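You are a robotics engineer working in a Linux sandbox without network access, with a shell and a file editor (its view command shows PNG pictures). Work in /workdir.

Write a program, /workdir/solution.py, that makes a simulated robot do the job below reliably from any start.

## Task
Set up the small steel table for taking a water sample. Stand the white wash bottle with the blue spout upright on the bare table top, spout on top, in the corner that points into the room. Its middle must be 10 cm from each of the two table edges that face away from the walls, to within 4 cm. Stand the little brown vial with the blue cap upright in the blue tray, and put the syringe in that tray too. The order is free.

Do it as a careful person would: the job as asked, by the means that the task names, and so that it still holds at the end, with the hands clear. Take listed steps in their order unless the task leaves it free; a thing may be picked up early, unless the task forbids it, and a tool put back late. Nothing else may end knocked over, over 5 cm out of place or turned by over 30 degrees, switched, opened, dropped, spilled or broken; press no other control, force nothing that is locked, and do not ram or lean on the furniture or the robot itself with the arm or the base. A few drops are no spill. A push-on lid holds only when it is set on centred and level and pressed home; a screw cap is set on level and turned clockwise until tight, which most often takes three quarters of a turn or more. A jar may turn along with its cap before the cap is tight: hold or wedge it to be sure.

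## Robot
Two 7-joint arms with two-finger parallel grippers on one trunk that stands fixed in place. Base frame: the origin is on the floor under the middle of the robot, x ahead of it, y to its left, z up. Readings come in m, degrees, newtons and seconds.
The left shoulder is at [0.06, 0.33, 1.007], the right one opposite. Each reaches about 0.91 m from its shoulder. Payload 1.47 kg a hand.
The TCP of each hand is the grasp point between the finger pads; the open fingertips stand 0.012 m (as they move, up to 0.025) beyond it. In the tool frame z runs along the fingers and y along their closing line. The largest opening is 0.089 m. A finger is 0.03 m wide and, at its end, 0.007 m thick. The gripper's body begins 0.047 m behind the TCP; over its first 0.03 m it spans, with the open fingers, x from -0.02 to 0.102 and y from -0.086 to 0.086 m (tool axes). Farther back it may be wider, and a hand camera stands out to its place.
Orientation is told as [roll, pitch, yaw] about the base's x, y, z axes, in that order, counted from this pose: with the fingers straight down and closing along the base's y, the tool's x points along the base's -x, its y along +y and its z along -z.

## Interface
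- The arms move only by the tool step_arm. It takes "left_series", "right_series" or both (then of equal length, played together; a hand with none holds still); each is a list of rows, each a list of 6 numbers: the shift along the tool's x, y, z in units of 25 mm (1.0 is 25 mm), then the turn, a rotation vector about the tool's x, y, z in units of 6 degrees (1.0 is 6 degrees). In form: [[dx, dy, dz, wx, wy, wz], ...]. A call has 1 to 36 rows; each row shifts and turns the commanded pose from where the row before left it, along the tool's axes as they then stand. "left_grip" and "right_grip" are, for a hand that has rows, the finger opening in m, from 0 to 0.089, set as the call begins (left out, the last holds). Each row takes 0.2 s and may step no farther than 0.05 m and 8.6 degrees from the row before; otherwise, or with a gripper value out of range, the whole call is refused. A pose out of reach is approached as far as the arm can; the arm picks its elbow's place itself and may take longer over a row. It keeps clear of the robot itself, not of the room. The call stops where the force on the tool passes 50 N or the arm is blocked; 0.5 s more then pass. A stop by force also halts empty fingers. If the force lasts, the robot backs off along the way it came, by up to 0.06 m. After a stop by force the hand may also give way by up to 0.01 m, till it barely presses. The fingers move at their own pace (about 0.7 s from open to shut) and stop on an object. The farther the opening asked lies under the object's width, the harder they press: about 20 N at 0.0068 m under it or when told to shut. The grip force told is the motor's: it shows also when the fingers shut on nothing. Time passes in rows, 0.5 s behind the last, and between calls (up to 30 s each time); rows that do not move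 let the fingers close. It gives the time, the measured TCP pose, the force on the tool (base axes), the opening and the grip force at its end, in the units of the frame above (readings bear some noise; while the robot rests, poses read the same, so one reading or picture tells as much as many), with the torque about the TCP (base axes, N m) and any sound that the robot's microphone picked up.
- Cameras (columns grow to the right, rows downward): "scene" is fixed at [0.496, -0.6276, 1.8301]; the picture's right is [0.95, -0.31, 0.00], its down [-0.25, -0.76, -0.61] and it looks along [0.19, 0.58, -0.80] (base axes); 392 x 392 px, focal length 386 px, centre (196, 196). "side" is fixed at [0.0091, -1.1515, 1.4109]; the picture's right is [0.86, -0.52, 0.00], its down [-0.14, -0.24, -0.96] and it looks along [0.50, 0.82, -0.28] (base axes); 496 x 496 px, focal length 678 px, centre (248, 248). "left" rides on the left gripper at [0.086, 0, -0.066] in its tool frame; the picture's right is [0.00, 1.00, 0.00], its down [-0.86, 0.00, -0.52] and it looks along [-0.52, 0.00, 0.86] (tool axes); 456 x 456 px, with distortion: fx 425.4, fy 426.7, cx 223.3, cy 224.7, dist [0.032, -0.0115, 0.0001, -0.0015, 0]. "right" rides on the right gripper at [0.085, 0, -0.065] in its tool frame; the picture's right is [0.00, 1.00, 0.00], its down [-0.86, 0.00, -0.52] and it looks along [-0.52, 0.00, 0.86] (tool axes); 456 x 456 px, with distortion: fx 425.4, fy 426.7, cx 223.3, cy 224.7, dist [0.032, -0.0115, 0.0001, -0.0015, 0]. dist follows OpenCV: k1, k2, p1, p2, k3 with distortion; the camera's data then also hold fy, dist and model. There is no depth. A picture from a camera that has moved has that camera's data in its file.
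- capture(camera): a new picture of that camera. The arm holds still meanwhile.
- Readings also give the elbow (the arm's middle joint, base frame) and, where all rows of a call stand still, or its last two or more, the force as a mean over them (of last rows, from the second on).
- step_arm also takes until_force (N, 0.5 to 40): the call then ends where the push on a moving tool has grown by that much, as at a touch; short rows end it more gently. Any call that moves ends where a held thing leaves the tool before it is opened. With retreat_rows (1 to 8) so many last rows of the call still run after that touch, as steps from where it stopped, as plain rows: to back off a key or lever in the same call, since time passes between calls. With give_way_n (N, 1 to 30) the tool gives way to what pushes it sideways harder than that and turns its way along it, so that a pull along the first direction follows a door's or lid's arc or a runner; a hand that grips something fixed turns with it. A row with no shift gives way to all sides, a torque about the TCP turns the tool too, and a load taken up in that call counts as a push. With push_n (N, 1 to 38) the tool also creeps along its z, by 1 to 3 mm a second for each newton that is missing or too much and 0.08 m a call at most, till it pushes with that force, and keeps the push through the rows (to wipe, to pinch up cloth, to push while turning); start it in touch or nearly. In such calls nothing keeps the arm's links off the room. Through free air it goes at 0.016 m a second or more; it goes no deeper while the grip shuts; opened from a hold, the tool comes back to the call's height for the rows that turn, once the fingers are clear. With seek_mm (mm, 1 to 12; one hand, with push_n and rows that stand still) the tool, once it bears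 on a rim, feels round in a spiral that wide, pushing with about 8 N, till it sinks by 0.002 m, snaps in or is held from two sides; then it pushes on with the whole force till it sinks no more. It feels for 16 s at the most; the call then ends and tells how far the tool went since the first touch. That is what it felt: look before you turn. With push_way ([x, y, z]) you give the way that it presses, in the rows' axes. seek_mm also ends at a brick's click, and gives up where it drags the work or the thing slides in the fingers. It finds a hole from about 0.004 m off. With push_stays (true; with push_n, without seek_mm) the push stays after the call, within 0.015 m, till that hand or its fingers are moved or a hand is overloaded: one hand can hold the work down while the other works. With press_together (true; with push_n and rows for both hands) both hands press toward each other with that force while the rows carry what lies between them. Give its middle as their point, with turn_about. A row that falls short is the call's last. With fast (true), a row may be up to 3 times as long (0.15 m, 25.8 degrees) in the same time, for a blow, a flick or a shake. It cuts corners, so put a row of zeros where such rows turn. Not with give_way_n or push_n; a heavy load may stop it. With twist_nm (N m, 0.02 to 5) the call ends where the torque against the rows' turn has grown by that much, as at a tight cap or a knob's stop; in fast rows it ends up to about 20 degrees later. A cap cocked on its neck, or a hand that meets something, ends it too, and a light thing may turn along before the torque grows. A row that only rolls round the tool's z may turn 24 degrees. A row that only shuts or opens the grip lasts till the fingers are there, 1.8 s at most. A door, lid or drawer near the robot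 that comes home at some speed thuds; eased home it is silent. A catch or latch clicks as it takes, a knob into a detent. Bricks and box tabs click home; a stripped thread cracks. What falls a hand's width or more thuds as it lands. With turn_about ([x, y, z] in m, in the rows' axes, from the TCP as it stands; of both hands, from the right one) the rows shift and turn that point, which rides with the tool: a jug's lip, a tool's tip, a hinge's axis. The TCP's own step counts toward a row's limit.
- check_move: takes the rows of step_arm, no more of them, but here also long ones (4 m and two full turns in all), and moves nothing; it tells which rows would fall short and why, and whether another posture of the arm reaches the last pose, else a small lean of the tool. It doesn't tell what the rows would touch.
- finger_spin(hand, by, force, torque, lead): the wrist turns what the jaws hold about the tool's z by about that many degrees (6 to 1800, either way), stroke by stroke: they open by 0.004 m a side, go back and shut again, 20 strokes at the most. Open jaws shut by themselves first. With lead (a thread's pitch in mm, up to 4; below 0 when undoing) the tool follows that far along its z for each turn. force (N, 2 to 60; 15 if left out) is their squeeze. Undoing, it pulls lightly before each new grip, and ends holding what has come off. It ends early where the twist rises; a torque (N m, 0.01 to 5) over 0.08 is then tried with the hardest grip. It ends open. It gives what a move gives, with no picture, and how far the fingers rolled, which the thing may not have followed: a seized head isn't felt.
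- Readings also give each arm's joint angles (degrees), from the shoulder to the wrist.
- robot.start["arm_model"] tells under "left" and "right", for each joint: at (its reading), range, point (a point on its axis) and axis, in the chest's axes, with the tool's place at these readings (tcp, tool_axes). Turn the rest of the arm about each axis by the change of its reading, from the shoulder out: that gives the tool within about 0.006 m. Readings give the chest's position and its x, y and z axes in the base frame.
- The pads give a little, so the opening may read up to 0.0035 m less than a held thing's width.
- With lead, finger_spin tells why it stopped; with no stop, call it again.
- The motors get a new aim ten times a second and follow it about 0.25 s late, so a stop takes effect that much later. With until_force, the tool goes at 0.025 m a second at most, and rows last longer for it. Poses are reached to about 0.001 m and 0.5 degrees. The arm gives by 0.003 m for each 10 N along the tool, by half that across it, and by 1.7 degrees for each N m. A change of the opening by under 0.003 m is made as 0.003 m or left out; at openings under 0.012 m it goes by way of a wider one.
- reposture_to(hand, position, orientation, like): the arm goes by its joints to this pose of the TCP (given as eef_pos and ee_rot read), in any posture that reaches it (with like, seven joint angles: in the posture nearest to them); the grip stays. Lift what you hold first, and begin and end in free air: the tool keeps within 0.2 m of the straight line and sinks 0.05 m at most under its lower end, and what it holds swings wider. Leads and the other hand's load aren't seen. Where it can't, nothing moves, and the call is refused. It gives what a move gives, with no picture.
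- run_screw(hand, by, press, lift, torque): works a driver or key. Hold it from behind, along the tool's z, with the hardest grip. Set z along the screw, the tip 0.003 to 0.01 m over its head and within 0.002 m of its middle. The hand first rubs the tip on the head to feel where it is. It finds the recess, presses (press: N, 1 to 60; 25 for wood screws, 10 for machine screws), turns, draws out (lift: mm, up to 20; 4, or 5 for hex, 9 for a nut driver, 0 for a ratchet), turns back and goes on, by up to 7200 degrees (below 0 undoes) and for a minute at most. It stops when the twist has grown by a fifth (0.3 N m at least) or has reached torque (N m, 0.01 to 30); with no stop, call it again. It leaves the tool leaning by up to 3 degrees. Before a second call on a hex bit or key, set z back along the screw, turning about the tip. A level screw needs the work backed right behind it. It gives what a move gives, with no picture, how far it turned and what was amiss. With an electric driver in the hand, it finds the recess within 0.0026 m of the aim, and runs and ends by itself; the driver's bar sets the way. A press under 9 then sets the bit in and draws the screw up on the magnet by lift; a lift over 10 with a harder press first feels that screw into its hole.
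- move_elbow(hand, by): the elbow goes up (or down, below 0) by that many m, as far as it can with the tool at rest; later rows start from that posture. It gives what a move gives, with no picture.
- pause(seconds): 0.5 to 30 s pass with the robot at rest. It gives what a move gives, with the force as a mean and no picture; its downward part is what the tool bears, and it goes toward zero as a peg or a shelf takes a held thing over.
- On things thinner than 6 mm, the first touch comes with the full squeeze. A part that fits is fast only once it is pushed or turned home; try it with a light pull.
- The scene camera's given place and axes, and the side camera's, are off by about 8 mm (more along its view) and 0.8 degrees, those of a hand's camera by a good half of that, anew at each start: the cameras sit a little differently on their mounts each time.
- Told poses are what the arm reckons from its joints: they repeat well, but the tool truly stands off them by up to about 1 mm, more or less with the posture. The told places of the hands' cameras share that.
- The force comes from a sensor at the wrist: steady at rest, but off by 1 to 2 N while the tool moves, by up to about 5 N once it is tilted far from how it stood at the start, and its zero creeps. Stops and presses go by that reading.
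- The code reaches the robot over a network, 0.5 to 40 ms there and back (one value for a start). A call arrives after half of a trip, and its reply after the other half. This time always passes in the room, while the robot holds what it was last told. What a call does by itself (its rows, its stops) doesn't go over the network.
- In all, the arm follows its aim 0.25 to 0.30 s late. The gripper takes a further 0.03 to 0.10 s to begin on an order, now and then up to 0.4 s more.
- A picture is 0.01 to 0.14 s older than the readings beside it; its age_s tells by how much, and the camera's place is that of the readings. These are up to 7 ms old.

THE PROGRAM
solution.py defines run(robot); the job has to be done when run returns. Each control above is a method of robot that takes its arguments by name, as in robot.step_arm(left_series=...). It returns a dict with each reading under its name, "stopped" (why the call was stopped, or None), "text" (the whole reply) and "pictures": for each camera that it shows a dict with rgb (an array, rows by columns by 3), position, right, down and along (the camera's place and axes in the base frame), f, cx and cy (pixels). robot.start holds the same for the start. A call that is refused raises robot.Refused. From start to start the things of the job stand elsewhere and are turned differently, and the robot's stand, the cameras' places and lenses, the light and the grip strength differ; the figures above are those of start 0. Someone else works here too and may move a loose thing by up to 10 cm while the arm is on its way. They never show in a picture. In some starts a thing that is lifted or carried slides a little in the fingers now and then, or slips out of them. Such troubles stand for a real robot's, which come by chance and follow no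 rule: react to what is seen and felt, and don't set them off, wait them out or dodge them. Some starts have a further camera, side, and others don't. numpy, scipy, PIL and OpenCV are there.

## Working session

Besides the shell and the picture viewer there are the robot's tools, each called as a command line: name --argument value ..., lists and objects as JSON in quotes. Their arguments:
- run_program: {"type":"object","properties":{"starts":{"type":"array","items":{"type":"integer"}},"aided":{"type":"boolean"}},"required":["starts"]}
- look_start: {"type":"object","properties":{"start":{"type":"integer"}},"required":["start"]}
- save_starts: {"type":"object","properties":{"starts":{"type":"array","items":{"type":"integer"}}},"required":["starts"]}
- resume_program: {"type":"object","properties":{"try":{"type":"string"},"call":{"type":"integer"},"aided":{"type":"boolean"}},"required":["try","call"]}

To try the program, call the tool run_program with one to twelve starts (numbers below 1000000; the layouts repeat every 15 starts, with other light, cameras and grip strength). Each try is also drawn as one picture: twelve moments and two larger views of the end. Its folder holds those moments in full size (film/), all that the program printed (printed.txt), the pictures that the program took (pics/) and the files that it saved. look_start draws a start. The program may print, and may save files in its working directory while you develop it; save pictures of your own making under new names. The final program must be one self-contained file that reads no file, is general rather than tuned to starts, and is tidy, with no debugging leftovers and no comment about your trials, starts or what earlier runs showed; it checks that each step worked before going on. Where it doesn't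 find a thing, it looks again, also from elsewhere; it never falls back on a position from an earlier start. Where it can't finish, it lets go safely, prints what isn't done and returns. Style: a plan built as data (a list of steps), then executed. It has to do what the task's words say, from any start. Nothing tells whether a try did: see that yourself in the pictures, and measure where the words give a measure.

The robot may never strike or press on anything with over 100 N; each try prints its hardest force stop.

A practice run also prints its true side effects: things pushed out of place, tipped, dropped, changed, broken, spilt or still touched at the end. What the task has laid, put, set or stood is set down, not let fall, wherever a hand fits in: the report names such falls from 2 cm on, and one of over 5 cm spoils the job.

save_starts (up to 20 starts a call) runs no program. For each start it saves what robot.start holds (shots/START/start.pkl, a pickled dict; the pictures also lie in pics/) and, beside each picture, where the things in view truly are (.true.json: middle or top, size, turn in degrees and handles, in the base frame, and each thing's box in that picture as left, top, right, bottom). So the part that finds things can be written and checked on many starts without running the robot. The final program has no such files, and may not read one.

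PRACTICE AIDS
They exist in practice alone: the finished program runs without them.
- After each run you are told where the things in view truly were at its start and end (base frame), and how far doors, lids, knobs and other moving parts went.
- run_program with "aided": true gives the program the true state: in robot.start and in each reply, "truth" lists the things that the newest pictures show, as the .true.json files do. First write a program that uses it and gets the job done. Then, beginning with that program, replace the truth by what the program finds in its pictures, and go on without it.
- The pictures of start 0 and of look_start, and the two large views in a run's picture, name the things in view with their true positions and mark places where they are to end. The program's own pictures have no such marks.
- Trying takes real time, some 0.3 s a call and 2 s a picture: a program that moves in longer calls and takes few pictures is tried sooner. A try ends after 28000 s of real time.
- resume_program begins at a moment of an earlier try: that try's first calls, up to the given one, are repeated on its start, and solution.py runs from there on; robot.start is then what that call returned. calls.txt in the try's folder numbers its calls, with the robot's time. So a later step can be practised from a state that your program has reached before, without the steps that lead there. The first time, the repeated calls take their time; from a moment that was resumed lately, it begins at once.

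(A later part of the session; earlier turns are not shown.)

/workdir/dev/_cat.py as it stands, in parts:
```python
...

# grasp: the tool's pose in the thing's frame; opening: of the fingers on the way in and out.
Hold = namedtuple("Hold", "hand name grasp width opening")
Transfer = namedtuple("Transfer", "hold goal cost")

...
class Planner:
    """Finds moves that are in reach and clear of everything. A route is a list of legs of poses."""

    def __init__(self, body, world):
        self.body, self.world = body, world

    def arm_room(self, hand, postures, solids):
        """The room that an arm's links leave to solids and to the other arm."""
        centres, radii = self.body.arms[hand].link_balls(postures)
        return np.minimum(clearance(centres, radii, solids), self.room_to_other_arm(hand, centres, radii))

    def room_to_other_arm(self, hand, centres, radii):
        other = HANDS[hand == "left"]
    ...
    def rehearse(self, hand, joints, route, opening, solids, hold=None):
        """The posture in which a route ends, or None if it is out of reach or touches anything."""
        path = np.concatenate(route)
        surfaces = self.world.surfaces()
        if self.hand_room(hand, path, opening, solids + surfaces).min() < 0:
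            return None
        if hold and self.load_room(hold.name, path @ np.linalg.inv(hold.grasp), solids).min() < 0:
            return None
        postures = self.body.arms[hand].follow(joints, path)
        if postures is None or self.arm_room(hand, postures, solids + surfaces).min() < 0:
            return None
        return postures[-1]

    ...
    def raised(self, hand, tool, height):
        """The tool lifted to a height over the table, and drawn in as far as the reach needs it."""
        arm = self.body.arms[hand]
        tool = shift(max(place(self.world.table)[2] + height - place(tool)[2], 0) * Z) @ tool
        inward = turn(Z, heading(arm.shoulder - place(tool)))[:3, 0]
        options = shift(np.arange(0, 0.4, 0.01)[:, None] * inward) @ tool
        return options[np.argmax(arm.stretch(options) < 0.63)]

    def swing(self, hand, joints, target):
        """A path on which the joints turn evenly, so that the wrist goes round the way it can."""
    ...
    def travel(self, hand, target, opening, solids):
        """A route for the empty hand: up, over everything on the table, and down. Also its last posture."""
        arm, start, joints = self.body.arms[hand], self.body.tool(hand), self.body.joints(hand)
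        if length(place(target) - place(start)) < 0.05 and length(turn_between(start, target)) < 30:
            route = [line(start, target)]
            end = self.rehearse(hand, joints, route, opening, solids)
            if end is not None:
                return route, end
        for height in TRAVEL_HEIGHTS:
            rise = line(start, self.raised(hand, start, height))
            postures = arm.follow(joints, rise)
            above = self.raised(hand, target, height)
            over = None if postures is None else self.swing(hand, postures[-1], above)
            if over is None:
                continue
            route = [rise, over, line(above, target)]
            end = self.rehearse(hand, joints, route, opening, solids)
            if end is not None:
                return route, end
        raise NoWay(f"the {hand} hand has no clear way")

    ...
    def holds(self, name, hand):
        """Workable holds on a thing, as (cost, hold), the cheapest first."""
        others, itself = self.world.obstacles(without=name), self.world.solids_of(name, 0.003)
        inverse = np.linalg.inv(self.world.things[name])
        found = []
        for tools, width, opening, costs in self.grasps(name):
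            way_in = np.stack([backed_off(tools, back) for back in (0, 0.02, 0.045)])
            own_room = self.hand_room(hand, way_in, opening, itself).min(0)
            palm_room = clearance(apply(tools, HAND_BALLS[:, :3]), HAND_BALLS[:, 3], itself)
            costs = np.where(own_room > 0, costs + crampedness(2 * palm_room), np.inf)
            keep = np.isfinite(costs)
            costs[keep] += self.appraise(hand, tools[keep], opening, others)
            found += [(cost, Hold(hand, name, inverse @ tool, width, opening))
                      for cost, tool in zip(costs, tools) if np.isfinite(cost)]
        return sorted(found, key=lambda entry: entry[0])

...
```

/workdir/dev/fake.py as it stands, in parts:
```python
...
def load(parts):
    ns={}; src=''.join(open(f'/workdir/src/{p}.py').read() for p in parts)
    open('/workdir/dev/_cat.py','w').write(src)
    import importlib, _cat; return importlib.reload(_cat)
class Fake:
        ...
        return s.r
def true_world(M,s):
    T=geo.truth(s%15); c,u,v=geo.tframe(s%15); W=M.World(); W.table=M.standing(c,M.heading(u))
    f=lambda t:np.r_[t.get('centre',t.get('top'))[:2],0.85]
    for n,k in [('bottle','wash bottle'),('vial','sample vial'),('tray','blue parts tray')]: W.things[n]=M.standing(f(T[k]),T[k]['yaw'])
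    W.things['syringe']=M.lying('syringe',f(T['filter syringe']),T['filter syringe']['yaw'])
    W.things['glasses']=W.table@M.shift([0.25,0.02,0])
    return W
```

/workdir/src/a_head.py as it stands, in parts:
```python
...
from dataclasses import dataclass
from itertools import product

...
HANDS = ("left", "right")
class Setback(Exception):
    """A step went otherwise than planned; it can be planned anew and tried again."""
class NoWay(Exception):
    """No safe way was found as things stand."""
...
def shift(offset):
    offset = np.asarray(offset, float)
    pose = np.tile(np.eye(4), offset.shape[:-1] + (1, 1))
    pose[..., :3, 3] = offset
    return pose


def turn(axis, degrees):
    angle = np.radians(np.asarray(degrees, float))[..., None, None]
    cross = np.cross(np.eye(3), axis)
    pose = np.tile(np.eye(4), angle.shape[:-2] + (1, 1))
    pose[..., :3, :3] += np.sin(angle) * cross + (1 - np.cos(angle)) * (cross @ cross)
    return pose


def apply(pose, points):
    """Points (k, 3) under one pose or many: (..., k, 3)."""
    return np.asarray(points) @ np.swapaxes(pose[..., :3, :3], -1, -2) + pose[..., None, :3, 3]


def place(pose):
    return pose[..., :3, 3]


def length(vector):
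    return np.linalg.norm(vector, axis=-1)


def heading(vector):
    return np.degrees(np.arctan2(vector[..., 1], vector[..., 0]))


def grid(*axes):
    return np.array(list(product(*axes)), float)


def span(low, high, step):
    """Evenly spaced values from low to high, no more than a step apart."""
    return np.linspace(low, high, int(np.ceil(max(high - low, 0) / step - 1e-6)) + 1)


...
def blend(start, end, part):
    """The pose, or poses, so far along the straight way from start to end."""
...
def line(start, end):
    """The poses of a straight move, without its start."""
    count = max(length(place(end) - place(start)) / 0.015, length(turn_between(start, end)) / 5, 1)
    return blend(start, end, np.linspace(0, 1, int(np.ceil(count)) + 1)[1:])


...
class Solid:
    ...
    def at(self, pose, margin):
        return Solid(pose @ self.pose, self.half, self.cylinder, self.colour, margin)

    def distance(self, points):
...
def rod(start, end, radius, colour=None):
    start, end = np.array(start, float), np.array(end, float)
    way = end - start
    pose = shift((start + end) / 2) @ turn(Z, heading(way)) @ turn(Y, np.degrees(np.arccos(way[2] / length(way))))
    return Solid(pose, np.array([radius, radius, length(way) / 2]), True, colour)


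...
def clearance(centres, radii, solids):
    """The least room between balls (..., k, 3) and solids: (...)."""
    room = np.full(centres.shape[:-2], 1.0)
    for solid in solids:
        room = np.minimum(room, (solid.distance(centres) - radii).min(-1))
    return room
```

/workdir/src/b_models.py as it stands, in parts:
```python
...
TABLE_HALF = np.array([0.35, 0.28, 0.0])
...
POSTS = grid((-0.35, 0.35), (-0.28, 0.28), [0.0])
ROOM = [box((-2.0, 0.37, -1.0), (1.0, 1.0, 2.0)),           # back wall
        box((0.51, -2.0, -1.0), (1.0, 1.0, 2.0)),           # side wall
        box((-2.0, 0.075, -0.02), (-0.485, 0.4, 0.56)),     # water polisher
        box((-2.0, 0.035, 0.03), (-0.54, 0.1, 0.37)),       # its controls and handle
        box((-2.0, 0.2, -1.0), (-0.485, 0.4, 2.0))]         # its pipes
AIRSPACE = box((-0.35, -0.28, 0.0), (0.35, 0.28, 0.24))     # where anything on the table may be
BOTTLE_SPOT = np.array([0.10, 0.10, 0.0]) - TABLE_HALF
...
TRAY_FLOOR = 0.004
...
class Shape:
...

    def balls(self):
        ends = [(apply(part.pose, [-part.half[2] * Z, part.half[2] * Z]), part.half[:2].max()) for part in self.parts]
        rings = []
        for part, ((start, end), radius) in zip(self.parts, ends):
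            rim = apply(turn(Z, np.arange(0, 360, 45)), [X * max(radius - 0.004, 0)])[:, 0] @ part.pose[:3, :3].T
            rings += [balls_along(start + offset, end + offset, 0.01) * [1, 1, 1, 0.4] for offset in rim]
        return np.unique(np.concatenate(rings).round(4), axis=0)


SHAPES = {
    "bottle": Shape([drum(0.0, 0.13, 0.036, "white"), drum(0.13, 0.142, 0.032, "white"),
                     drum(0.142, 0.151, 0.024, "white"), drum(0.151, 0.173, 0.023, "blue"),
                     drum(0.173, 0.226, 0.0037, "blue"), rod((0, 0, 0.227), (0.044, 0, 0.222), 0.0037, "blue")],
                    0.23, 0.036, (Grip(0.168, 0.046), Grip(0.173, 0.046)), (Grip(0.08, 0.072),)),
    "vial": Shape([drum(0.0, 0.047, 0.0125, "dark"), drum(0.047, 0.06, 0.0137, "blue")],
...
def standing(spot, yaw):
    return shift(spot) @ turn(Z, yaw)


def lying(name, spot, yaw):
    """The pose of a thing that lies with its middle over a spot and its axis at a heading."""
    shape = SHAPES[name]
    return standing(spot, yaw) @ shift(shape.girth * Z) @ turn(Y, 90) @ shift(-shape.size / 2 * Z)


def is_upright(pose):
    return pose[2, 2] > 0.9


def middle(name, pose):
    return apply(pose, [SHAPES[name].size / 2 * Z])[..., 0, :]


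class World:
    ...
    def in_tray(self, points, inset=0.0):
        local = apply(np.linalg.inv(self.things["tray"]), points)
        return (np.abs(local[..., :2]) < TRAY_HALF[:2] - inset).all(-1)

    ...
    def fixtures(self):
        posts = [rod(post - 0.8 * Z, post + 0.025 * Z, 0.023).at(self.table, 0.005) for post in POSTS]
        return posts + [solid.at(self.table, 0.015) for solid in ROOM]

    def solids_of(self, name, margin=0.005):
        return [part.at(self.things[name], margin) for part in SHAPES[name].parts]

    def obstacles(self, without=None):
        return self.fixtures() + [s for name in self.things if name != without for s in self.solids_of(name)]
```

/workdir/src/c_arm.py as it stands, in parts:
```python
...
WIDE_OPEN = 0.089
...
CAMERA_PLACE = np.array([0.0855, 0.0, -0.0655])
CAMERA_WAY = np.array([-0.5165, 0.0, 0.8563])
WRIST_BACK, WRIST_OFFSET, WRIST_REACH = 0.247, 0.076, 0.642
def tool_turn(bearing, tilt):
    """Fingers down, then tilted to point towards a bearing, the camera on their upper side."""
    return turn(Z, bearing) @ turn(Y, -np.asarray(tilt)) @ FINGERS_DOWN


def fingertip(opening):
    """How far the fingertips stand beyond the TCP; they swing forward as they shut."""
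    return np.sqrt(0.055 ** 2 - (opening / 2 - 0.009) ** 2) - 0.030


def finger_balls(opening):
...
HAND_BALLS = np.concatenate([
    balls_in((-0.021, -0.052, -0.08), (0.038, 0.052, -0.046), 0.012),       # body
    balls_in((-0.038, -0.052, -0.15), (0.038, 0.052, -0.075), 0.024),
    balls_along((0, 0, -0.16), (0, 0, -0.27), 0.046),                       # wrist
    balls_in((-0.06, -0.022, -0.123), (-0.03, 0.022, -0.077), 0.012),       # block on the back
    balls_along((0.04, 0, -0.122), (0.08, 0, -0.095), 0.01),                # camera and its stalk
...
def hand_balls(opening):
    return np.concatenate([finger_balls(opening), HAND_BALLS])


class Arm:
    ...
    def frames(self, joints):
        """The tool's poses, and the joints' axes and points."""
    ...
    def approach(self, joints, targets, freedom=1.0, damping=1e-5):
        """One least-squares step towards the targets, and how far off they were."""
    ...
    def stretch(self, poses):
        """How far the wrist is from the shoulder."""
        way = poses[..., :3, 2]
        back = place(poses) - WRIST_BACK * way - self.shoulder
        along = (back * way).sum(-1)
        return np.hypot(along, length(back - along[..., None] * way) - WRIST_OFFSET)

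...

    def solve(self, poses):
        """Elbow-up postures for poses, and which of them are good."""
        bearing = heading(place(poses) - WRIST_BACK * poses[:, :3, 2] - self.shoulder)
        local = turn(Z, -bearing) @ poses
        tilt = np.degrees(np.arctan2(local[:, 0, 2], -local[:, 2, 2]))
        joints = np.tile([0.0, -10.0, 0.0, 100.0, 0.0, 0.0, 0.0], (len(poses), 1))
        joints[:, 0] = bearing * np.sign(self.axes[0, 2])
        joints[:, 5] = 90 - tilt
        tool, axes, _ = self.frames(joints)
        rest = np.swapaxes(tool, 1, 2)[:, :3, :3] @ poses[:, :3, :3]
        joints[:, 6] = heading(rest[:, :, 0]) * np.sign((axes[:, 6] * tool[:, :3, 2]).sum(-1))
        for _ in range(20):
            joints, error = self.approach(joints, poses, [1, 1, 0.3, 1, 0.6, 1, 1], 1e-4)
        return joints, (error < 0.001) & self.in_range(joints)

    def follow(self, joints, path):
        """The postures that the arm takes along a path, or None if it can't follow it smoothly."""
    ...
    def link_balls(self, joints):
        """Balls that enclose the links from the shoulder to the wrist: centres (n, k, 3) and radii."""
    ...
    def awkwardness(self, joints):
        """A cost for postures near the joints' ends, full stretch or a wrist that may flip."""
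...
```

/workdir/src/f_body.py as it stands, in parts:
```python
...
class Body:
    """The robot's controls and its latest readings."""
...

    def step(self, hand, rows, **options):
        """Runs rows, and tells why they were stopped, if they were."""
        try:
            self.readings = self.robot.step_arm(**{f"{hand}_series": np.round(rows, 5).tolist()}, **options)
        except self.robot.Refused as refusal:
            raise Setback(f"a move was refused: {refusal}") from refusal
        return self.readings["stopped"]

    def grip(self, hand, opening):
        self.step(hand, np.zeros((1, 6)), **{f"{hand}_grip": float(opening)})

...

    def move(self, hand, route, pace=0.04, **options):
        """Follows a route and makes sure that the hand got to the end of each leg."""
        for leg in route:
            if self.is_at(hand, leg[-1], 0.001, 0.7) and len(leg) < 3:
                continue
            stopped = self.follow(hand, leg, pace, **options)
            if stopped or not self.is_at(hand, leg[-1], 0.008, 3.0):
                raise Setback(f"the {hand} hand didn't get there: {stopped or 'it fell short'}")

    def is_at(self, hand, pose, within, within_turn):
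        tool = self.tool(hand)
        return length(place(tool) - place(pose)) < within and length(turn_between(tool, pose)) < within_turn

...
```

View /workdir/runs/005_start0/film.png

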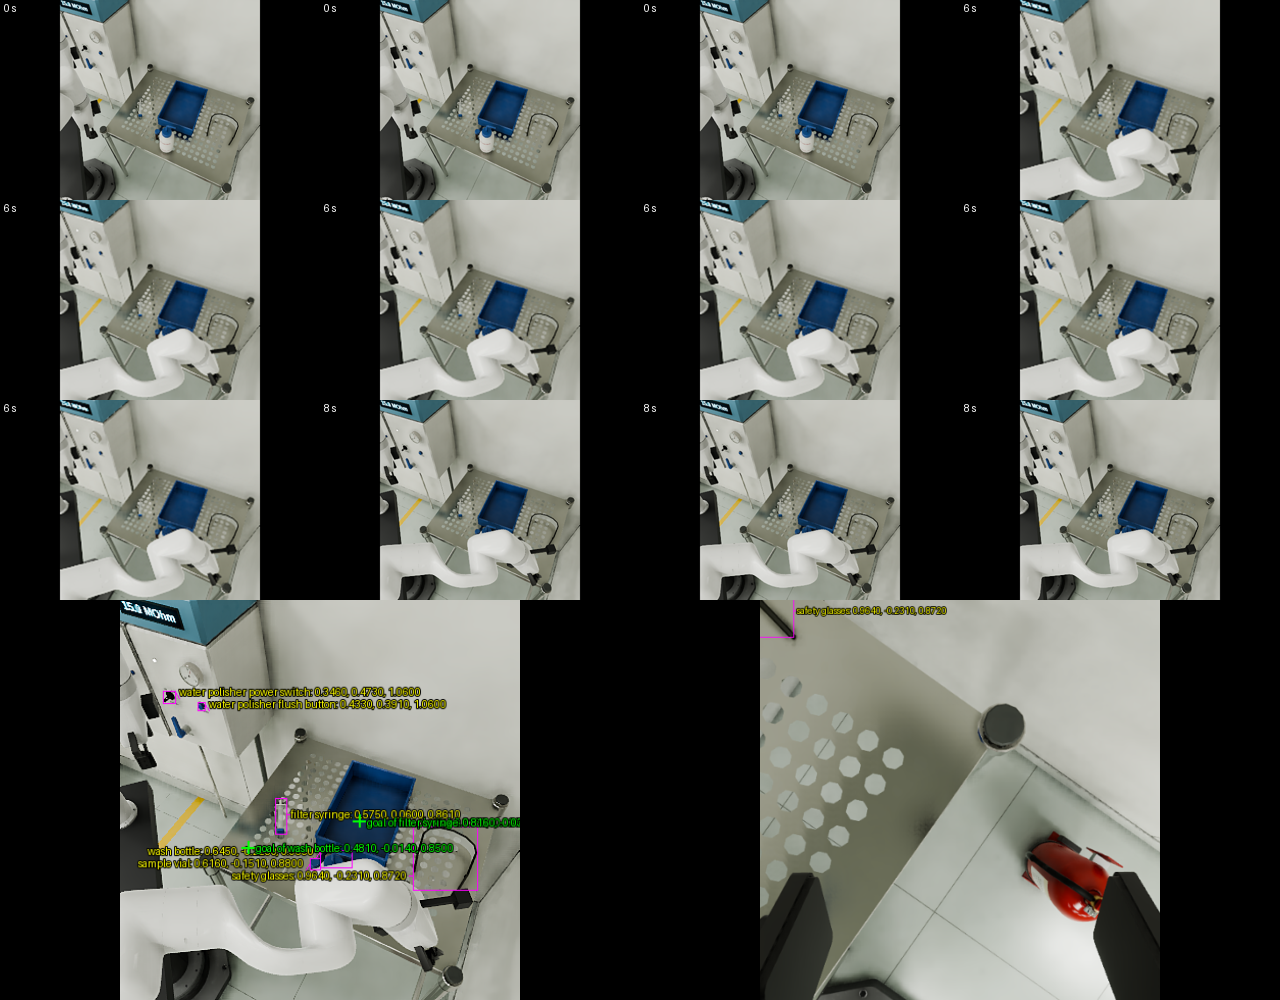

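```bash
cd /workdir
python3 - <<'E'
s=open('src/c_arm.py').read()
s=s.replace('''    def solve(self, poses):
        """Elbow-up postures for poses, and which of them are good."""''','''    def solve(self, poses, elbow=0.0):
        """Postures for poses with the elbow up, or swung aside by an angle, and which of them are good."""''')
s=s.replace('''        joints = np.tile([0.0, -10.0, 0.0, 100.0, 0.0, 0.0, 0.0], (len(poses), 1))
        joints[:, 0] = bearing * np.sign(self.axes[0, 2])
''','''        joints = np.tile([0.0, 0.0, elbow, 90.0, 0.0, 0.0, 0.0], (len(poses), 1))
        joints[:, 0] = bearing * np.sign(self.axes[0, 2]) - elbow
''')
s=s.replace("for _ in range(20):\n            joints, error = self.approach(joints, poses, [1, 1, 0.3, 1, 0.6, 1, 1], 1e-4)","for _ in range(16):\n            joints, error = self.approach(joints, poses, np.array([1, 1, 0.2, 1, 0.6, 1, 1]), 1e-4)")
open('src/c_arm.py','w').write(s)

s=open('src/b_models.py').read()
s=s.replace('''AIRSPACE =''','''MAST = rod((-0.07, 0, 0.7), (-0.07, 0, 2.0), 0.04)          # the robot's own, in the base frame
AIRSPACE =''')
s=s.replace("return posts + [solid.at(self.table, 0.015) for solid in ROOM]","return posts + [solid.at(self.table, 0.012) for solid in ROOM] + [MAST]")
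s=s.replace('''    def balls(self):''','''    @cached_property
    def balls(self):''')
open('src/b_models.py','w').write(s)
s=open('src/a_head.py').read()
s=s.replace("from itertools import product","from functools import cached_property\nfrom itertools import islice, product")
s=s.replace('''    room = np.full(centres.shape[:-2], 1.0)
    for solid in solids:
        room = np.minimum(room, (solid.distance(centres) - radii).min(-1))
    return room
''','''    room = np.full(centres.shape[:-2], 0.2)
    if centres.size:
        low, high = centres.reshape(-1, 3).min(0), centres.reshape(-1, 3).max(0)
        for solid in solids:
            if solid.distance((low + high) / 2) < length(high - low) / 2 + np.max(radii) + 0.05:
                room = np.minimum(room, (solid.distance(centres) - radii).min(-1))
    return room
''').replace("The least room between balls (..., k, 3) and solids: (...).","The least room between balls (..., k, 3) and solids: (...). Far solids are passed over.")
open('src/a_head.py','w').write(s)

s=open('src/f_body.py').read()
old=s[s.index("    def move(self"):s.index("    def is_at(")]
new='''    def swing(self, hand, postures):
        """Moves by the joints, in pieces short enough to keep to the rehearsed way."""
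        pieces = int(np.ceil((np.abs(postures[-1] - self.joints(hand)) / [45, 45, 45, 45, 60, 60, 120]).max()))
        for piece in np.array_split(postures, np.clip(pieces, 1, len(postures))):
            tool = self.arms[hand].frames(piece[-1:])[0][0]
            attitude = Rotation.from_matrix(tool[:3, :3] * [-1, 1, -1]).as_euler("xyz", degrees=True)
            self.call("reposture_to", hand=hand, position=place(tool).tolist(), orientation=attitude.tolist(),
                      like=piece[-1].tolist())
            if self.readings["stopped"]:
                break
        return self.readings["stopped"]

    def move(self, hand, route, pace=0.04, **options):
        """Follows a route and makes sure that the hand got to the end of each leg."""
        for leg in route:
            if leg.ndim == 2:
                end = self.arms[hand].frames(leg[-1:])[0][0]
                stopped = np.abs(leg[-1] - self.joints(hand)).max() > 1 and self.swing(hand, leg)
            else:
                end = leg[-1]
                stopped = not self.is_at(hand, end, 0.0015, 0.7) and self.follow(hand, leg, pace, **options)
            if stopped or not self.is_at(hand, end, 0.008, 3.0):
                raise Setback(f"the {hand} hand didn't get there: {stopped or 'it fell short'}")

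'''
s=s.replace(old,new)
old=s[s.index("    def step(self"):s.index("    def grip(")]
new='''    def call(self, control, **arguments):
        try:
            self.readings = getattr(self.robot, control)(**arguments)
        except self.robot.Refused as refusal:
            raise Setback(f"a move was refused: {refusal}") from refusal

    def step(self, hand, rows, **options):
        """Runs rows, and tells why they were stopped, if they were."""
        self.call("step_arm", **{f"{hand}_series": np.round(rows, 5).tolist()}, **options)
        return self.readings["stopped"]

'''
s=s.replace(old,new)
open('src/f_body.py','w').write(s)

s=open('dev/fake.py').read()
s=s.replace("def true_world",'''    def reposture_to(s,hand,position,orientation,like):
        s.r=dict(s.r); s.r['stopped']=None; s.r[hand+'_eef_pos']=position; s.r[hand+'_ee_rot']=orientation; s.r[hand+'_joint angles']=like; return s.r
def true_world''')
open('dev/fake.py','w').write(s)
E
cat > src/e_plan.py <<'E'
# ------------------------------------------------------------------------------------------------
# Planning
# ------------------------------------------------------------------------------------------------

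COMFORT = 0.025                             # more room than this earns nothing
TRAVEL_HEIGHTS = (0.30, 0.38, 0.48)         # of the empty hand over the table
CARRY_HEIGHTS = (0.015, 0.05, 0.09, 0.11, 0.16, 0.26)       # of the foot of a carried thing
ELBOWS = (0.0, 40.0, -40.0, 75.0, -75.0)
LOOK_BACK = 0.07                            # the hand looks at a thing from this far before its grasp

# grasp: the tool's pose in the thing's frame; opening: of the fingers on the way in and out.
Hold = namedtuple("Hold", "hand name grasp width opening elbow")
Transfer = namedtuple("Transfer", "hold goal cost")
# Spots on which a thing may be set down, what each costs, and whether it is to stand there.
Target = namedtuple("Target", "spots costs upright")


def other_hand(hand):
    return HANDS[hand == "left"]


def crampedness(room):
    return 2.0 * np.clip(1 - room / COMFORT, 0, None) ** 2


def backed_off(tool, distance=LOOK_BACK):
    """The tool drawn back, half-way between straight up and along its fingers."""
    way = Z - tool[..., :3, 2]
    return shift(distance * way / length(way)[..., None]) @ tool


def stays_clear(room):
    """Whether a move keeps its margins, or at least gets no closer than it begins."""
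    return room.min() >= min(room[0] - 0.001, 0)


class Planner:
    """Finds moves that are in reach and clear of everything.

    A route is a list of legs; a leg is a row of tool poses, or of postures for a move by the joints.
    """

    def __init__(self, body, world):
        self.body, self.world = body, world

    def room_to_other_arm(self, hand, centres, radii):
        other = other_hand(hand)
        links, link_radii = self.body.arms[other].link_balls(self.body.joints(other)[None])
        others = np.r_[links[0], apply(self.body.tool(other), [(0.02, 0, -0.04), (0.02, 0, -0.11), (0, 0, -0.2)])]
        gaps = cdist(centres.reshape(-1, 3), others) - np.r_[link_radii, 0.1, 0.1, 0.08] - 0.01
        return (gaps.min(1).reshape(centres.shape[:-1]) - radii).min(-1)

    def arm_room(self, hand, postures, solids):
        centres, radii = self.body.arms[hand].link_balls(postures)
        return np.minimum(clearance(centres, radii, solids), self.room_to_other_arm(hand, centres, radii))

    def hand_room(self, hand, tools, opening, solids):
        balls = hand_balls(opening)
        centres = apply(tools, balls[:, :3])
        return np.minimum(clearance(centres, balls[:, 3], solids),
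                          self.room_to_other_arm(hand, centres[..., ::5, :], balls[::5, 3]))

    @staticmethod
    def load_room(name, poses, solids):
        balls = SHAPES[name].balls
        return clearance(apply(poses, balls[:, :3]), balls[:, 3], solids)

    def rehearse(self, hand, joints, route, opening, solids, hold=None):
        """The posture in which a route ends, or None if it is out of reach or touches anything."""
        arm = self.body.arms[hand]
        postures = np.array(joints)[None]
        for leg in route:
            more = leg if leg.ndim == 2 else arm.follow(postures[-1], leg)
            if more is None:
                return None
            postures = np.r_[postures, more]
        tools, surfaces = arm.frames(postures)[0], self.world.surfaces()
        rooms = [self.hand_room(hand, tools, opening, solids), self.hand_room(hand, tools, opening, surfaces) + 0.001,
                 self.arm_room(hand, postures, solids + surfaces)]
        if hold:
            rooms.append(self.load_room(hold.name, tools @ np.linalg.inv(hold.grasp), solids))
        return postures[-1] if all(map(stays_clear, rooms)) else None

    # The empty hand

    def raised(self, hand, tool, height):
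        """The tool lifted to a height over the table, and drawn in as far as the reach needs it."""
        arm = self.body.arms[hand]
        tool = shift(max(place(self.world.table)[2] + height - place(tool)[2], 0) * Z) @ tool
        inward = turn(Z, heading(arm.shoulder - place(tool)))[:3, 0]
        options = shift(np.arange(0, 0.4, 0.01)[:, None] * inward) @ tool
        return options[np.argmax(arm.stretch(options) < 0.632)]

    def travel(self, hand, target, opening, solids, elbow=0.0):
        """A route up, across above everything on the table, and down to a pose; also its last posture."""
        arm, start, joints = self.body.arms[hand], self.body.tool(hand), self.body.joints(hand)
        for height, tucked in product(TRAVEL_HEIGHTS, (False, True)):
            above = self.raised(hand, target, height)
            rise = line(start, self.raised(hand, start, height))
            risen = arm.follow(joints, rise)
            (arrived,), (good,) = arm.solve(above[None], elbow)
            if risen is None or not good:
                continue
            stops = [risen[-1], arrived]
            if tucked:
                stops.insert(1, (risen[-1] + arrived) / 2 + [0, -25, 0, 10, 0, 15, 0])
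            across = [np.linspace(a, b, int(np.abs(b - a).max() / 2.5) + 2)[1:] for a, b in zip(stops, stops[1:])]
            tools = arm.frames(np.concatenate(across))[0]
            if not stays_clear(self.hand_room(hand, tools, opening, [AIRSPACE.at(self.world.table, 0.005)])):
                continue
            route = [rise, *across, line(above, target)]
            end = self.rehearse(hand, joints, route, opening, solids)
            if end is not None:
                return route, end
        raise NoWay(f"the {hand} hand has no clear way")

    def best_travel(self, hand, targets, costs, solids):
        """The route for the open hand to the cheapest of the targets that can be reached, and its cost."""
        arm = self.body.arms[hand]
        near = arm.stretch(targets) < WRIST_REACH - 0.01
        if near.any():
            targets, costs = targets[near], costs[near]
            postures, good = arm.solve(targets)
            room = np.minimum(self.arm_room(hand, postures, solids), self.hand_room(hand, targets, WIDE_OPEN, solids))
            costs = np.where(good & (room > 0), costs + arm.awkwardness(postures) + crampedness(room / 2), np.inf)
            for i in np.argsort(costs)[:min(np.isfinite(costs).sum(), 10)]:
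                try:
                    return self.travel(hand, targets[i], WIDE_OPEN, solids)[0], costs[i]
                except NoWay:
                    pass
        return None, np.inf

    def rest_route(self, hand, solids):
        """A route to a pose high by the shoulder, away from the walls and from the other arm's work."""
        arm = self.body.arms[hand]
        bearing, out, up = grid(span(-90, 90, 10), (0.24, 0.3), (0.3, 0.38)).T
        targets = shift(arm.shoulder) @ turn(Z, bearing) @ shift(np.c_[out, 0 * out, up]) @ tool_turn(0, 10)
        other = self.body.arms[other_hand(hand)].shoulder
        lanes = np.concatenate([np.linspace(other, spot, 12) for spot in apply(self.world.table, POSTS * 0.7)])
        aside = cdist(place(targets)[:, :2], lanes[:, :2]).min(1)
        free = clearance(place(targets)[:, None], 0.2, self.world.fixtures()) + 0.2
        costs = -6 * np.minimum(aside, 0.35) - 12 * np.minimum(free, 0.2) + 0.3 * (bearing / 90) ** 2
        return self.best_travel(hand, targets, costs, solids)[0]

    def view_route(self, hand, spot, distance, solids, slant=0.0, side=0.0):
        """A route to look at a spot, if possible so slanted from straight above and so far from the side."""
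        arm = self.body.arms[hand]
        swivel, tilt, far = grid(span(-45, 45, 15), span(21, 81, 10), distance * np.array([1, 1.15, 1.3, 1.6])).T
        tools = tool_turn(heading(spot - arm.shoulder) + swivel, tilt)
        targets = shift(spot) @ tools @ shift(-CAMERA_PLACE - far[:, None] * CAMERA_WAY)
        costs = ((tilt - 31 - slant) / 25) ** 2 + 3 * (far / distance - 1) + ((swivel - side) / 40) ** 2
        return self.best_travel(hand, targets, costs, solids)

    # Taking and setting down

    def grasps(self, name):
        """Ways to take a thing, as (tool poses, width, opening, costs) for each of its grips."""
        shape, pose = SHAPES[name], self.world.things[name]
        ground = self.world.ground([middle(name, pose)])[0]
        if is_upright(pose):
            around, tilt = grid(np.arange(0, 360, 15), span(-30, 80, 10)).T
            grips, costs = shape.standing_grips, ((tilt - 35) / 60) ** 2
        else:
            roll, pitch, flip = grid(span(-24, 24, 8), span(-60, 60, 10), (0, 1)).T
            around = heading(-pose[2, :3]) + roll + 180 * flip
            tilt = (90 + pitch) * (1 - 2 * flip)
            grips, costs = shape.lying_grips, (pitch / 50) ** 2 + (roll / 14) ** 2
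        for (rank, grip), (slack, tight) in product(enumerate(grips), ((0.03, 0.0), (0.018, 0.4))):
            opening = min(grip.width + slack, WIDE_OPEN)
            tools = pose @ shift(grip.along * Z) @ tool_turn(around, tilt) @ shift(-0.007 * Z)
            # The fingers are drawn back till they clear the ground; their pads must still pass the axis.
            balls = np.concatenate([finger_balls(opening), finger_balls(grip.width)])
            lowest = (apply(tools, balls[:, :3])[..., 2] - balls[:, 3]).min(1)
            back = np.maximum(ground + 0.002 - lowest, 0) / np.maximum(-tools[:, 2, 2], 0.1)
            tools = tools @ shift(-back[:, None] * Z)
            sine, cosine = np.abs(np.sin(np.radians(tilt))), np.abs(np.cos(np.radians(tilt)))
            good = (fingertip(grip.width) - 0.007 - back) * sine + 0.012 * cosine > 0.003
            yield tools[good], grip.width, opening, costs[good] + 0.1 * rank + tight

    def appraise(self, hand, tools, opening, solids):
        """The costs of hand poses at a thing, endless where they can't be taken or left, and the elbows."""
        arm = self.body.arms[hand]
        costs, elbows = np.full(len(tools), np.inf), np.zeros(len(tools))
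        both = np.stack([tools, backed_off(tools)])
        keep = np.flatnonzero((arm.stretch(both).max(0) < WRIST_REACH - 0.003) & (tools[:, 2, 2] < 0.05))
        if len(keep):
            room = self.hand_room(hand, both[:, keep], opening, solids).min(0)
            clear = (room > 0) & (self.hand_room(hand, tools[keep], opening, self.world.surfaces()) > 0)
            keep, room = keep[clear], room[clear]
        for elbow in ELBOWS:
            if not len(keep):
                break
            postures, good = arm.solve(tools[keep], elbow)
            links = self.arm_room(hand, postures, solids + self.world.surfaces())
            cost = arm.awkwardness(postures) + crampedness(np.minimum(room, links)) + (elbow / 90) ** 2
            better = good & (links > 0) & (cost < np.minimum(costs[keep], 8))
            costs[keep[better]], elbows[keep[better]] = cost[better], elbow
            if elbow == 0:
                hemmed_in = good & (links < COMFORT)
                keep, room = keep[hemmed_in], room[hemmed_in]
        return costs, elbows

    def holds(self, name, hand):
        """Workable holds on a thing, as (cost, hold), the cheapest first."""
        others, itself = self.world.obstacles(without=name), self.world.solids_of(name, 0.003)
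        inverse = np.linalg.inv(self.world.things[name])
        found = []
        for tools, width, opening, costs in self.grasps(name):
            way_in = np.stack([backed_off(tools, back) for back in (0, 0.02, 0.045)])
            keep = self.hand_room(hand, way_in, opening, itself).min(0) > 0
            tools = tools[keep]
            palm_room = clearance(apply(tools, HAND_BALLS[:, :3]), HAND_BALLS[:, 3], itself)
            more, elbows = self.appraise(hand, tools, opening, others)
            found += [(cost, Hold(hand, name, inverse @ tool, width, opening, elbow))
                      for cost, tool, elbow in zip(costs[keep] + more + crampedness(2 * palm_room), tools, elbows)
                      if np.isfinite(cost)]
        return sorted(found, key=lambda entry: entry[0])

    def goals(self, hold, target):
        """Workable poses in which to set a held thing down, as (cost, pose), the cheapest first."""
        name, arm = hold.name, self.body.arms[hold.hand]
        solids = self.world.obstacles(without=name)
        index, yaw = grid(range(len(target.spots)), np.arange(0, 360, 15)).T
        spots, costs = target.spots[index.astype(int)], target.costs[index.astype(int)]
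        if target.upright:
            poses = standing(spots, yaw)
        else:
            now = self.world.things[name]
            poses = lying(name, spots, yaw) @ turn(Z, -heading(-now[2, :3]))
        tools = poses @ hold.grasp
        # The likeliest poses, with room around them and the fingers pointing away, are examined closely.
        outward = turn(Z, heading(place(tools) - arm.shoulder))
        guess = costs + 8 * (tools[:, :3, 2] * outward[:, :3, 1]).sum(-1) ** 2
        guess += crampedness(clearance(spots[:, None] + 0.04 * Z, 0.05, solids) / 2)
        guess -= 0.3 * (tools[:, :3, 0] * outward[:, :3, 0]).sum(-1)
        keep = np.flatnonzero(arm.stretch(tools) < WRIST_REACH - 0.003)
        keep = keep[np.argsort(guess[keep])[:300]]
        room = self.load_room(name, poses[keep], solids)
        keep, room = keep[room > 0.004], room[room > 0.004]
        costs = costs[keep] + crampedness(room) + self.appraise(hold.hand, tools[keep], hold.opening, solids)[0]
        return [(costs[i], poses[keep[i]]) for i in np.argsort(costs) if np.isfinite(costs[i])]

    def lifted(self, hold, tools, height):
        """The tools raised or lowered till the foot of the held thing is at a height over the table."""
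        balls = SHAPES[hold.name].balls
        foot = apply(tools @ np.linalg.inv(hold.grasp), balls[:, :3])[..., 2].min(-1)
        return shift((place(self.world.table)[2] + height - foot)[..., None] * Z) @ tools

    def keeps_over_table(self, name, poses):
        local = apply(np.linalg.inv(self.world.table), middle(name, poses))
        edge = (TABLE_HALF[:2] - np.abs(local[:, :2])).min(1)
        return edge.min() > min(edge[0], edge[-1], 0.06) - 0.005

    def crossings(self, hold, start, end):
        """Level paths on which the held thing and the hand pass everything, low and direct ones first."""
        solids = self.world.obstacles(without=hold.name)
        ends = np.stack([start, end]) @ np.linalg.inv(hold.grasp)
        across = turn(Z, heading(place(end) - place(start)))[:3, 1]
        detours = [(0.5, 0.0)] + [(part, side * out) for out in (0.05, 0.1, 0.16) for side in (1, -1)
                                  for part in (0.5, 0.2, 0.8)]
        for wanted, height in product((0.01, 0.0), CARRY_HEIGHTS):
            first, last = self.lifted(hold, np.stack([start, end]), height)
            if place(last)[2] < place(end)[2] + 0.005:
                continue
            found = 0
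            for part, out in detours:
                via = shift(out * across) @ blend(first, last, part)
                path = self.lifted(hold, np.concatenate([line(first, via), line(via, last)]), height)
                poses = path @ np.linalg.inv(hold.grasp)
                room = self.load_room(hold.name, poses, solids)
                if (self.keeps_over_table(hold.name, poses) and room.min() >= min(wanted, room[0], room[-1])
                        and stays_clear(self.hand_room(hold.hand, path, hold.width, solids))):
                    yield first, path
                    found += 1
                    if found == 2:
                        break

    def carry(self, hold, start, joints, goal):
        """A route that lifts the held thing, takes it across and lowers it; also its last posture."""
        solids, end = self.world.obstacles(without=hold.name), goal @ hold.grasp
        for first, path in islice(self.crossings(hold, start, end), 8):
            route = [line(start, first), path, line(path[-1], end)]
            posture = self.rehearse(hold.hand, joints, route, hold.width, solids, hold)
            if posture is not None:
                return route, posture
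        raise NoWay(f"the {hold.name} can't be carried there")

    def can_leave(self, hold, release, joints):
        away = backed_off(release)
        route = [line(release, away), line(away, self.raised(hold.hand, away, TRAVEL_HEIGHTS[0]))]
        solids = self.world.obstacles(without=hold.name)
        return self.rehearse(hold.hand, joints, route, hold.opening, solids) is not None

    def works(self, transfer):
        hold = transfer.hold
        grasp = self.world.things[hold.name] @ hold.grasp
        try:
            _, joints = self.travel(hold.hand, backed_off(grasp), hold.opening, self.world.obstacles(), hold.elbow)
            joints = self.rehearse(hold.hand, joints, [line(backed_off(grasp), grasp)], hold.opening,
                                   self.world.obstacles(without=hold.name))
            if joints is None:
                return False
            _, joints = self.carry(hold, grasp, joints, transfer.goal)
        except NoWay:
            return False
        return self.can_leave(hold, transfer.goal @ hold.grasp, joints)

    def transfers(self, name, target, most_cost=np.inf):
        """Rehearsed ways to take a thing and set it down on the target, the best first."""
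        options = []
        for hand in HANDS:
            # Holds that differ only by a turn about a standing thing's axis share their goals.
            kinds = {}
            for cost, hold in self.holds(name, hand):
                lean = hold.grasp[2, :3] if target.upright else hold.grasp[:3, :3]
                kinds.setdefault((lean.round(2) + 0.0).tobytes(), []).append((cost, hold))
            for alike in list(kinds.values())[:24]:
                like = alike[0][1]
                goals = self.goals(like, target)
                for (cost, hold), (goal_cost, goal) in product(alike[:3], goals[:1] + goals[5:30:12]):
                    goal = goal @ turn(Z, heading(like.grasp[:3, 1]) - heading(hold.grasp[:3, 1]))
                    options.append(Transfer(hold, goal, cost + goal_cost))
        options = sorted((option for option in options if option.cost < most_cost), key=lambda option: option.cost)
        return filter(self.works, options[:10] + options[10:100:4])


E
cat > src/g_work.py <<'E'
# ------------------------------------------------------------------------------------------------
# Doing the job
# ------------------------------------------------------------------------------------------------

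Step = namedtuple("Step", "name where upright words")

PLAN = [Step("syringe", "tray", False, "the syringe isn't in the tray"),
        Step("vial", "tray", True, "the vial doesn't stand in the tray"),
        Step("bottle", "corner", True, "the wash bottle doesn't stand in the free corner")]

EASY, BEARABLE = 2.5, 5.0       # costs of a transfer


def target_of(world, name, where, upright):
    if where == "tray":
        spots = apply(world.things["tray"], grid(span(-0.12, 0.12, 0.02), span(-0.07, 0.07, 0.0175), [TRAY_FLOOR]))
        return Target(spots, np.zeros(len(spots)), upright)
    if where == "corner":
        offsets = grid((-0.015, 0, 0.015), (-0.015, 0, 0.015), [0])
        return Target(apply(world.table, BOTTLE_SPOT + offsets), 60 * length(offsets), upright)
    spots = apply(world.table, grid(span(-0.27, 0.27, 0.045), span(-0.2, 0.2, 0.04), [0]))
    spots = spots[~world.in_tray(spots, -0.02)]
    in_the_way = length(spots - apply(world.table, [BOTTLE_SPOT])) < 0.11
    return Target(spots, 2 * length(spots - middle(name, world.things[name])) + 1.0 * in_the_way, upright)


def is_done(world, step):
    pose = world.things.get(step.name)
    if pose is None or (step.upright and not is_upright(pose)):
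        return False
    if step.where == "tray":
        return world.in_tray(apply(pose, [0 * Z, SHAPES[step.name].size * Z])).all()
    return np.abs(place(np.linalg.inv(world.table) @ pose) - BOTTLE_SPOT)[:2].max() < 0.025


def two_stage(planner, step, most_cost):
    """A transfer to a free spot on the table, from which the thing can be taken on to its place."""
    world = planner.world
    now = world.things[step.name]
    for upright in ([True, False] if step.upright and not is_upright(now) else [step.upright]):
        for first in islice(planner.transfers(step.name, target_of(world, step.name, "table", upright)), 4):
            world.things[step.name] = first.goal
            where = step.where if upright == step.upright else "table"
            second = next(planner.transfers(step.name, target_of(world, step.name, where, step.upright), most_cost), None)
            world.things[step.name] = now
            if second:
                return first
    return None


def next_transfer(planner, steps):
    """The first step that is easy now, else the least hard one, else one by way of the table."""
    world = planner.world
    options = []
    for step in steps:
        transfer = next(planner.transfers(step.name, target_of(world, step.name, step.where, step.upright)), None)
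        if transfer and transfer.cost < EASY:
            return step, step.where, transfer
        if transfer:
            options.append((step, step.where, transfer))
    options.sort(key=lambda option: option[2].cost)
    if options and options[0][2].cost < BEARABLE:
        return options[0]
    for step in steps:
        transfer = two_stage(planner, step, BEARABLE if options else np.inf)
        if transfer:
            return step, "table", transfer
    if options:
        return options[0]
    raise NoWay("nothing that is left to do can be reached safely")


E
cat > dev/plantest.py <<'E'
from fake import *
M=load(['a_head','b_models','c_arm','e_plan','f_body','g_work'])
np.set_printoptions(precision=3,suppress=True,linewidth=200)
def solve(B,W,P,verbose=True):
    def rest(h):
        r=P.rest_route(h,W.obstacles())
        if r is None: print('  no rest',h); return
        B.move(h,r)
    for h in M.HANDS: rest(h)
    print('  rest',[B.tool(h)[:3,3] for h in M.HANDS])
    for n in range(7):
        todo=[s for s in M.PLAN if not M.is_done(W,s)]
        if not todo: return True
        t=time.time()
        try: step,where,T=M.next_transfer(P,todo)
        except M.NoWay as e: print('   FAIL',e,[s.name for s in todo],round(time.time()-t,1)); return False
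        name=step.name;H=T.hold; h=H.hand; g=W.things[name]@H.grasp; t=time.time()-t
        B.move(h,P.travel(h,M.backed_off(g),H.opening,W.obstacles(),H.elbow)[0]); B.move(h,[M.line(B.tool(h),g)]); q=B.joints(h)
        try: route,_=P.carry(H,B.tool(h),B.joints(h),T.goal)
        except M.NoWay: print('   carry failed'); B.move(h,[M.line(B.tool(h),M.backed_off(B.tool(h)))]); rest(h); continue
        B.move(h,route); q2=B.joints(h)
        W.things[name]=T.goal
        B.move(h,[M.line(B.tool(h),M.backed_off(B.tool(h)))])
        print(f'   {name:7} {where:6} {h[0]} c{T.cost:.1f} t{t:.0f} tilt {np.degrees(np.arccos(-g[2,2])):.0f} op {H.opening:.3f} el {H.elbow:.0f} lift {route[0][-1][2,3]-g[2,3]:.3f}',*q.round().astype(int),'|',*q2.round().astype(int))
        rest(h)
if __name__=='__main__':
  for s in map(int,sys.argv[1:]):
    R=Fake(M,s); B=M.Body(R); W=true_world(M,s); P=M.Planner(B,W); print('start',s,end='')
    solve(B,W,P)
E
cd dev; export OMP_NUM_THREADS=1 OPENBLAS_NUM_THREADS=1; (python3 plantest.py 0 1 2 3 4 5 6 > p1.txt 2>&1 & sleep 2; python3 plantest.py 7 8 9 10 11 12 13 14 > p2.txt 2>&1; wait); cat p1.txt p2.txt
```

```text
start 0  rest [array([0.268, 0.21 , 1.307]), array([ 0.296, -0.371,  1.307])]
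   syringe tray   r c0.8 t2 tilt 20 op 0.046 el 0 lift 0.091 32 27 2 100 19 39 -54 | 33 56 -21 56 12 52 18
   vial    tray   l c2.2 t2 tilt 30 op 0.057 el 0 lift 0.090 43 37 -2 87 -11 27 20 | 22 54 4 59 0 38 -6
   bottle  corner r c0.5 t1 tilt 70 op 0.076 el 0 lift 0.015 -20 9 36 142 13 -41 -13 | -9 -4 54 155 19 -43 -6
start 1  rest [array([0.285, 0.248, 1.307]), array([ 0.3  , -0.33 ,  1.307])]
   vial    tray   l c0.6 t3 tilt 30 op 0.057 el 0 lift 0.090 19 -3 2 146 -9 8 11 | 14 55 1 56 10 41 -21
   bottle  corner r c0.6 t1 tilt 80 op 0.076 el 0 lift 0.015 2 46 0 89 9 -35 -7 | 18 14 24 147 -3 -59 -5
   FAIL nothing that is left to do can be reached safely ['syringe'] 10.6
start 2  rest [array([0.268, 0.21 , 1.307]), array([ 0.296, -0.372,  1.307])]
   syringe tray   r c0.6 t3 tilt 20 op 0.046 el 0 lift 0.091 39 46 1 72 8 44 -23 | 29 48 -7 66 10 46 -11
   vial    tray   l c1.1 t3 tilt 20 op 0.057 el 0 lift 0.090 46 18 -1 112 -5 30 12 | 18 45 2 68 14 53 -47
   bottle  corner l c0.4 t1 tilt 60 op 0.076 el 0 lift 0.015 41 48 1 69 3 3 -4 | -20 -17 38 151 -61 -35 51
start 3  rest [array([0.268, 0.21 , 1.307]), array([ 0.296, -0.372,  1.307])]
   syringe tray   l c0.3 t2 tilt 20 op 0.046 el 0 lift 0.091 41 10 1 127 14 25 -30 | 26 49 -16 66 9 47 12
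   vial    tray   l c0.7 t1 tilt 40 op 0.057 el 0 lift 0.090 32 53 5 65 26 28 -44 | 29 56 -18 62 22 24 -8
   bottle  corner r c0.8 t1 tilt 80 op 0.076 el 0 lift 0.015 119 -32 -110 146 -6 -54 -28 | 148 -23 -102 157 5 -63 -25
start 4  rest [array([0.244, 0.176, 1.307]), array([ 0.286, -0.412,  1.307])]
   syringe tray   r c1.0 t2 tilt 20 op 0.046 el 0 lift 0.091 29 13 2 123 14 26 -31 | 30 54 -9 58 4 49 9
   vial    tray   l c1.1 t2 tilt 20 op 0.057 el 0 lift 0.090 30 2 0 133 5 25 -11 | 22 43 -1 71 11 48 -29
   bottle  corner r c0.6 t1 tilt 40 op 0.076 el 0 lift 0.015 -3 34 -2 77 -13 30 20 | 19 -25 18 148 7 17 2
start 5  rest [array([0.286, 0.248, 1.307]), array([ 0.3  , -0.33 ,  1.307])]
   syringe tray   l c2.0 t1 tilt 31 op 0.046 el 0 lift 0.091 14 46 0 67 -27 84 141 | 7 57 20 57 -38 42 54
   vial    tray   l c0.1 t1 tilt 30 op 0.057 el 0 lift 0.090 27 16 0 122 -2 13 2 | 12 51 -3 64 7 36 -8
   bottle  corner r c0.6 t1 tilt 80 op 0.076 el 0 lift 0.015 -1 41 0 98 1 -39 -1 | 20 14 22 147 -3 -59 -4
start 6  rest [array([0.268, 0.21 , 1.307]), array([ 0.296, -0.372,  1.307])]
   syringe tray   l c1.4 t2 tilt 20 op 0.046 el 0 lift 0.091 22 30 0 90 14 76 -143 | 41 53 -31 65 21 49 13
   vial    tray   r c0.4 t2 tilt 30 op 0.057 el 0 lift 0.090 48 21 -1 114 -2 15 4 | 27 52 -4 62 8 37 -10
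   bottle  corner r c0.4 t1 tilt 70 op 0.076 el 0 lift 0.110 11 27 -8 89 141 9 -139 | -27 -37 73 135 169 9 -133
start 7  rest [array([0.268, 0.21 , 1.307]), array([ 0.296, -0.372,  1.307])]
   syringe tray   l c0.1 t4 tilt 10 op 0.046 el 0 lift 0.091 14 10 1 122 10 41 -50 | 30 44 0 70 0 56 0
   vial    tray   r c0.2 t2 tilt 20 op 0.057 el 0 lift 0.090 15 2 0 134 9 25 -18 | 20 17 5 113 1 30 -6
   FAIL nothing that is left to do can be reached safely ['bottle'] 18.7
start 8  rest [array([0.244, 0.176, 1.307]), array([ 0.286, -0.412,  1.307])]
   syringe tray   l c1.6 t2 tilt 20 op 0.046 el 0 lift 0.091 54 12 -2 122 -23 32 57 | 25 51 -5 61 2 48 6
   vial    tray   r c0.9 t2 tilt 30 op 0.057 el 0 lift 0.090 23 2 -1 140 13 9 -16 | 27 50 -3 65 -5 36 14
   bottle  corner r c1.1 t1 tilt 80 op 0.076 el 0 lift 0.015 -4 44 1 93 17 -37 -13 | 14 1 31 164 16 -66 -5
start 9  rest [array([0.3  , 0.33 , 1.307]), array([ 0.06 , -0.63 ,  1.307])]
   syringe tray   r c0.2 t2 tilt 10 op 0.046 el 0 lift 0.091 7 46 0 67 -9 62 61 | -14 8 -1 126 0 37 -1
   vial    tray   r c0.3 t2 tilt 0 op 0.057 el 0 lift 0.090 14 -30 0 156 0 54 -6 | -6 16 -20 108 6 57 1
   bottle  corner l c1.3 t1 tilt 80 op 0.076 el 0 lift 0.015 69 60 3 62 -31 -24 24 | 93 30 -26 122 10 -48 7
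start 10  rest [array([0.268, 0.21 , 1.307]), array([ 0.296, -0.372,  1.307])]
   syringe tray   l c0.2 t3 tilt 0 op 0.046 el 0 lift 0.091 34 16 0 112 0 52 -65 | 23 44 -11 67 8 69 -33
   vial    tray   l c0.0 t2 tilt 30 op 0.057 el 0 lift 0.090 39 35 0 91 2 24 -3 | 19 43 -7 78 9 30 -6
   FAIL nothing that is left to do can be reached safely ['bottle'] 18.2
start 11  rest [array([0.268, 0.21 , 1.307]), array([ 0.296, -0.372,  1.307])]
   syringe tray   l c0.5 t2 tilt 10 op 0.046 el -40 lift 0.091 32 37 -35 88 11 61 85 | 26 46 -11 67 8 57 0
   vial    tray   l c0.2 t2 tilt 30 op 0.057 el 0 lift 0.090 38 -2 -2 144 11 8 -14 | 24 48 -13 70 2 34 16
   bottle  corner r c0.6 t1 tilt 80 op 0.076 el 0 lift 0.015 0 43 1 95 12 -38 -9 | 13 7 27 157 -5 -63 -2
start 12  rest [array([0.285, 0.248, 1.307]), array([ 0.3  , -0.33 ,  1.307])]
   vial    tray   l c0.1 t8 tilt 20 op 0.057 el 0 lift 0.090 20 -1 0 137 -5 24 10 | 19 47 0 66 -2 48 5
   bottle  corner r c1.1 t3 tilt 80 op 0.076 el 0 lift 0.015 0 53 1 75 -34 -31 25 | 34 13 7 147 -5 -59 0
   syringe table  l c2.2 t12 tilt 16 op 0.046 el -40 lift 0.016 23 45 -33 77 13 53 -47 | 35 54 -48 63 28 90 54
   syringe tray   l c2.2 t1 tilt 30 op 0.046 el 0 lift 0.091 19 25 -3 103 -37 51 100 | 8 59 14 52 -27 42 28
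start 13  rest [array([0.268, 0.21 , 1.307]), array([ 0.296, -0.372,  1.307])]
   syringe tray   l c1.8 t2 tilt 19 op 0.046 el -40 lift 0.091 44 21 -37 114 -3 37 -4 | 29 54 -18 58 11 52 -46
   vial    tray   l c0.2 t2 tilt 30 op 0.057 el 0 lift 0.090 34 16 -1 121 -9 14 13 | 19 49 -9 67 0 35 15
   bottle  corner l c0.8 t1 tilt 40 op 0.076 el 0 lift 0.015 43 11 1 110 12 19 -17 | 41 -20 -2 145 13 16 -17
start 14  rest [array([0.268, 0.21 , 1.307]), array([ 0.296, -0.372,  1.307])]
   bottle  corner l c0.6 t4 tilt 70 op 0.076 el 0 lift 0.015 47 18 -10 102 145 13 -145 | 50 -10 -10 134 162 15 -166
   vial    tray   r c0.6 t3 tilt 30 op 0.057 el 0 lift 0.090 17 31 3 98 17 24 -31 | 25 55 -3 57 9 39 -12
   syringe tray   l c3.8 t2 tilt 31 op 0.046 el -40 lift 0.091 47 26 -38 113 -16 25 46 | 18 59 1 53 9 38 -34
```

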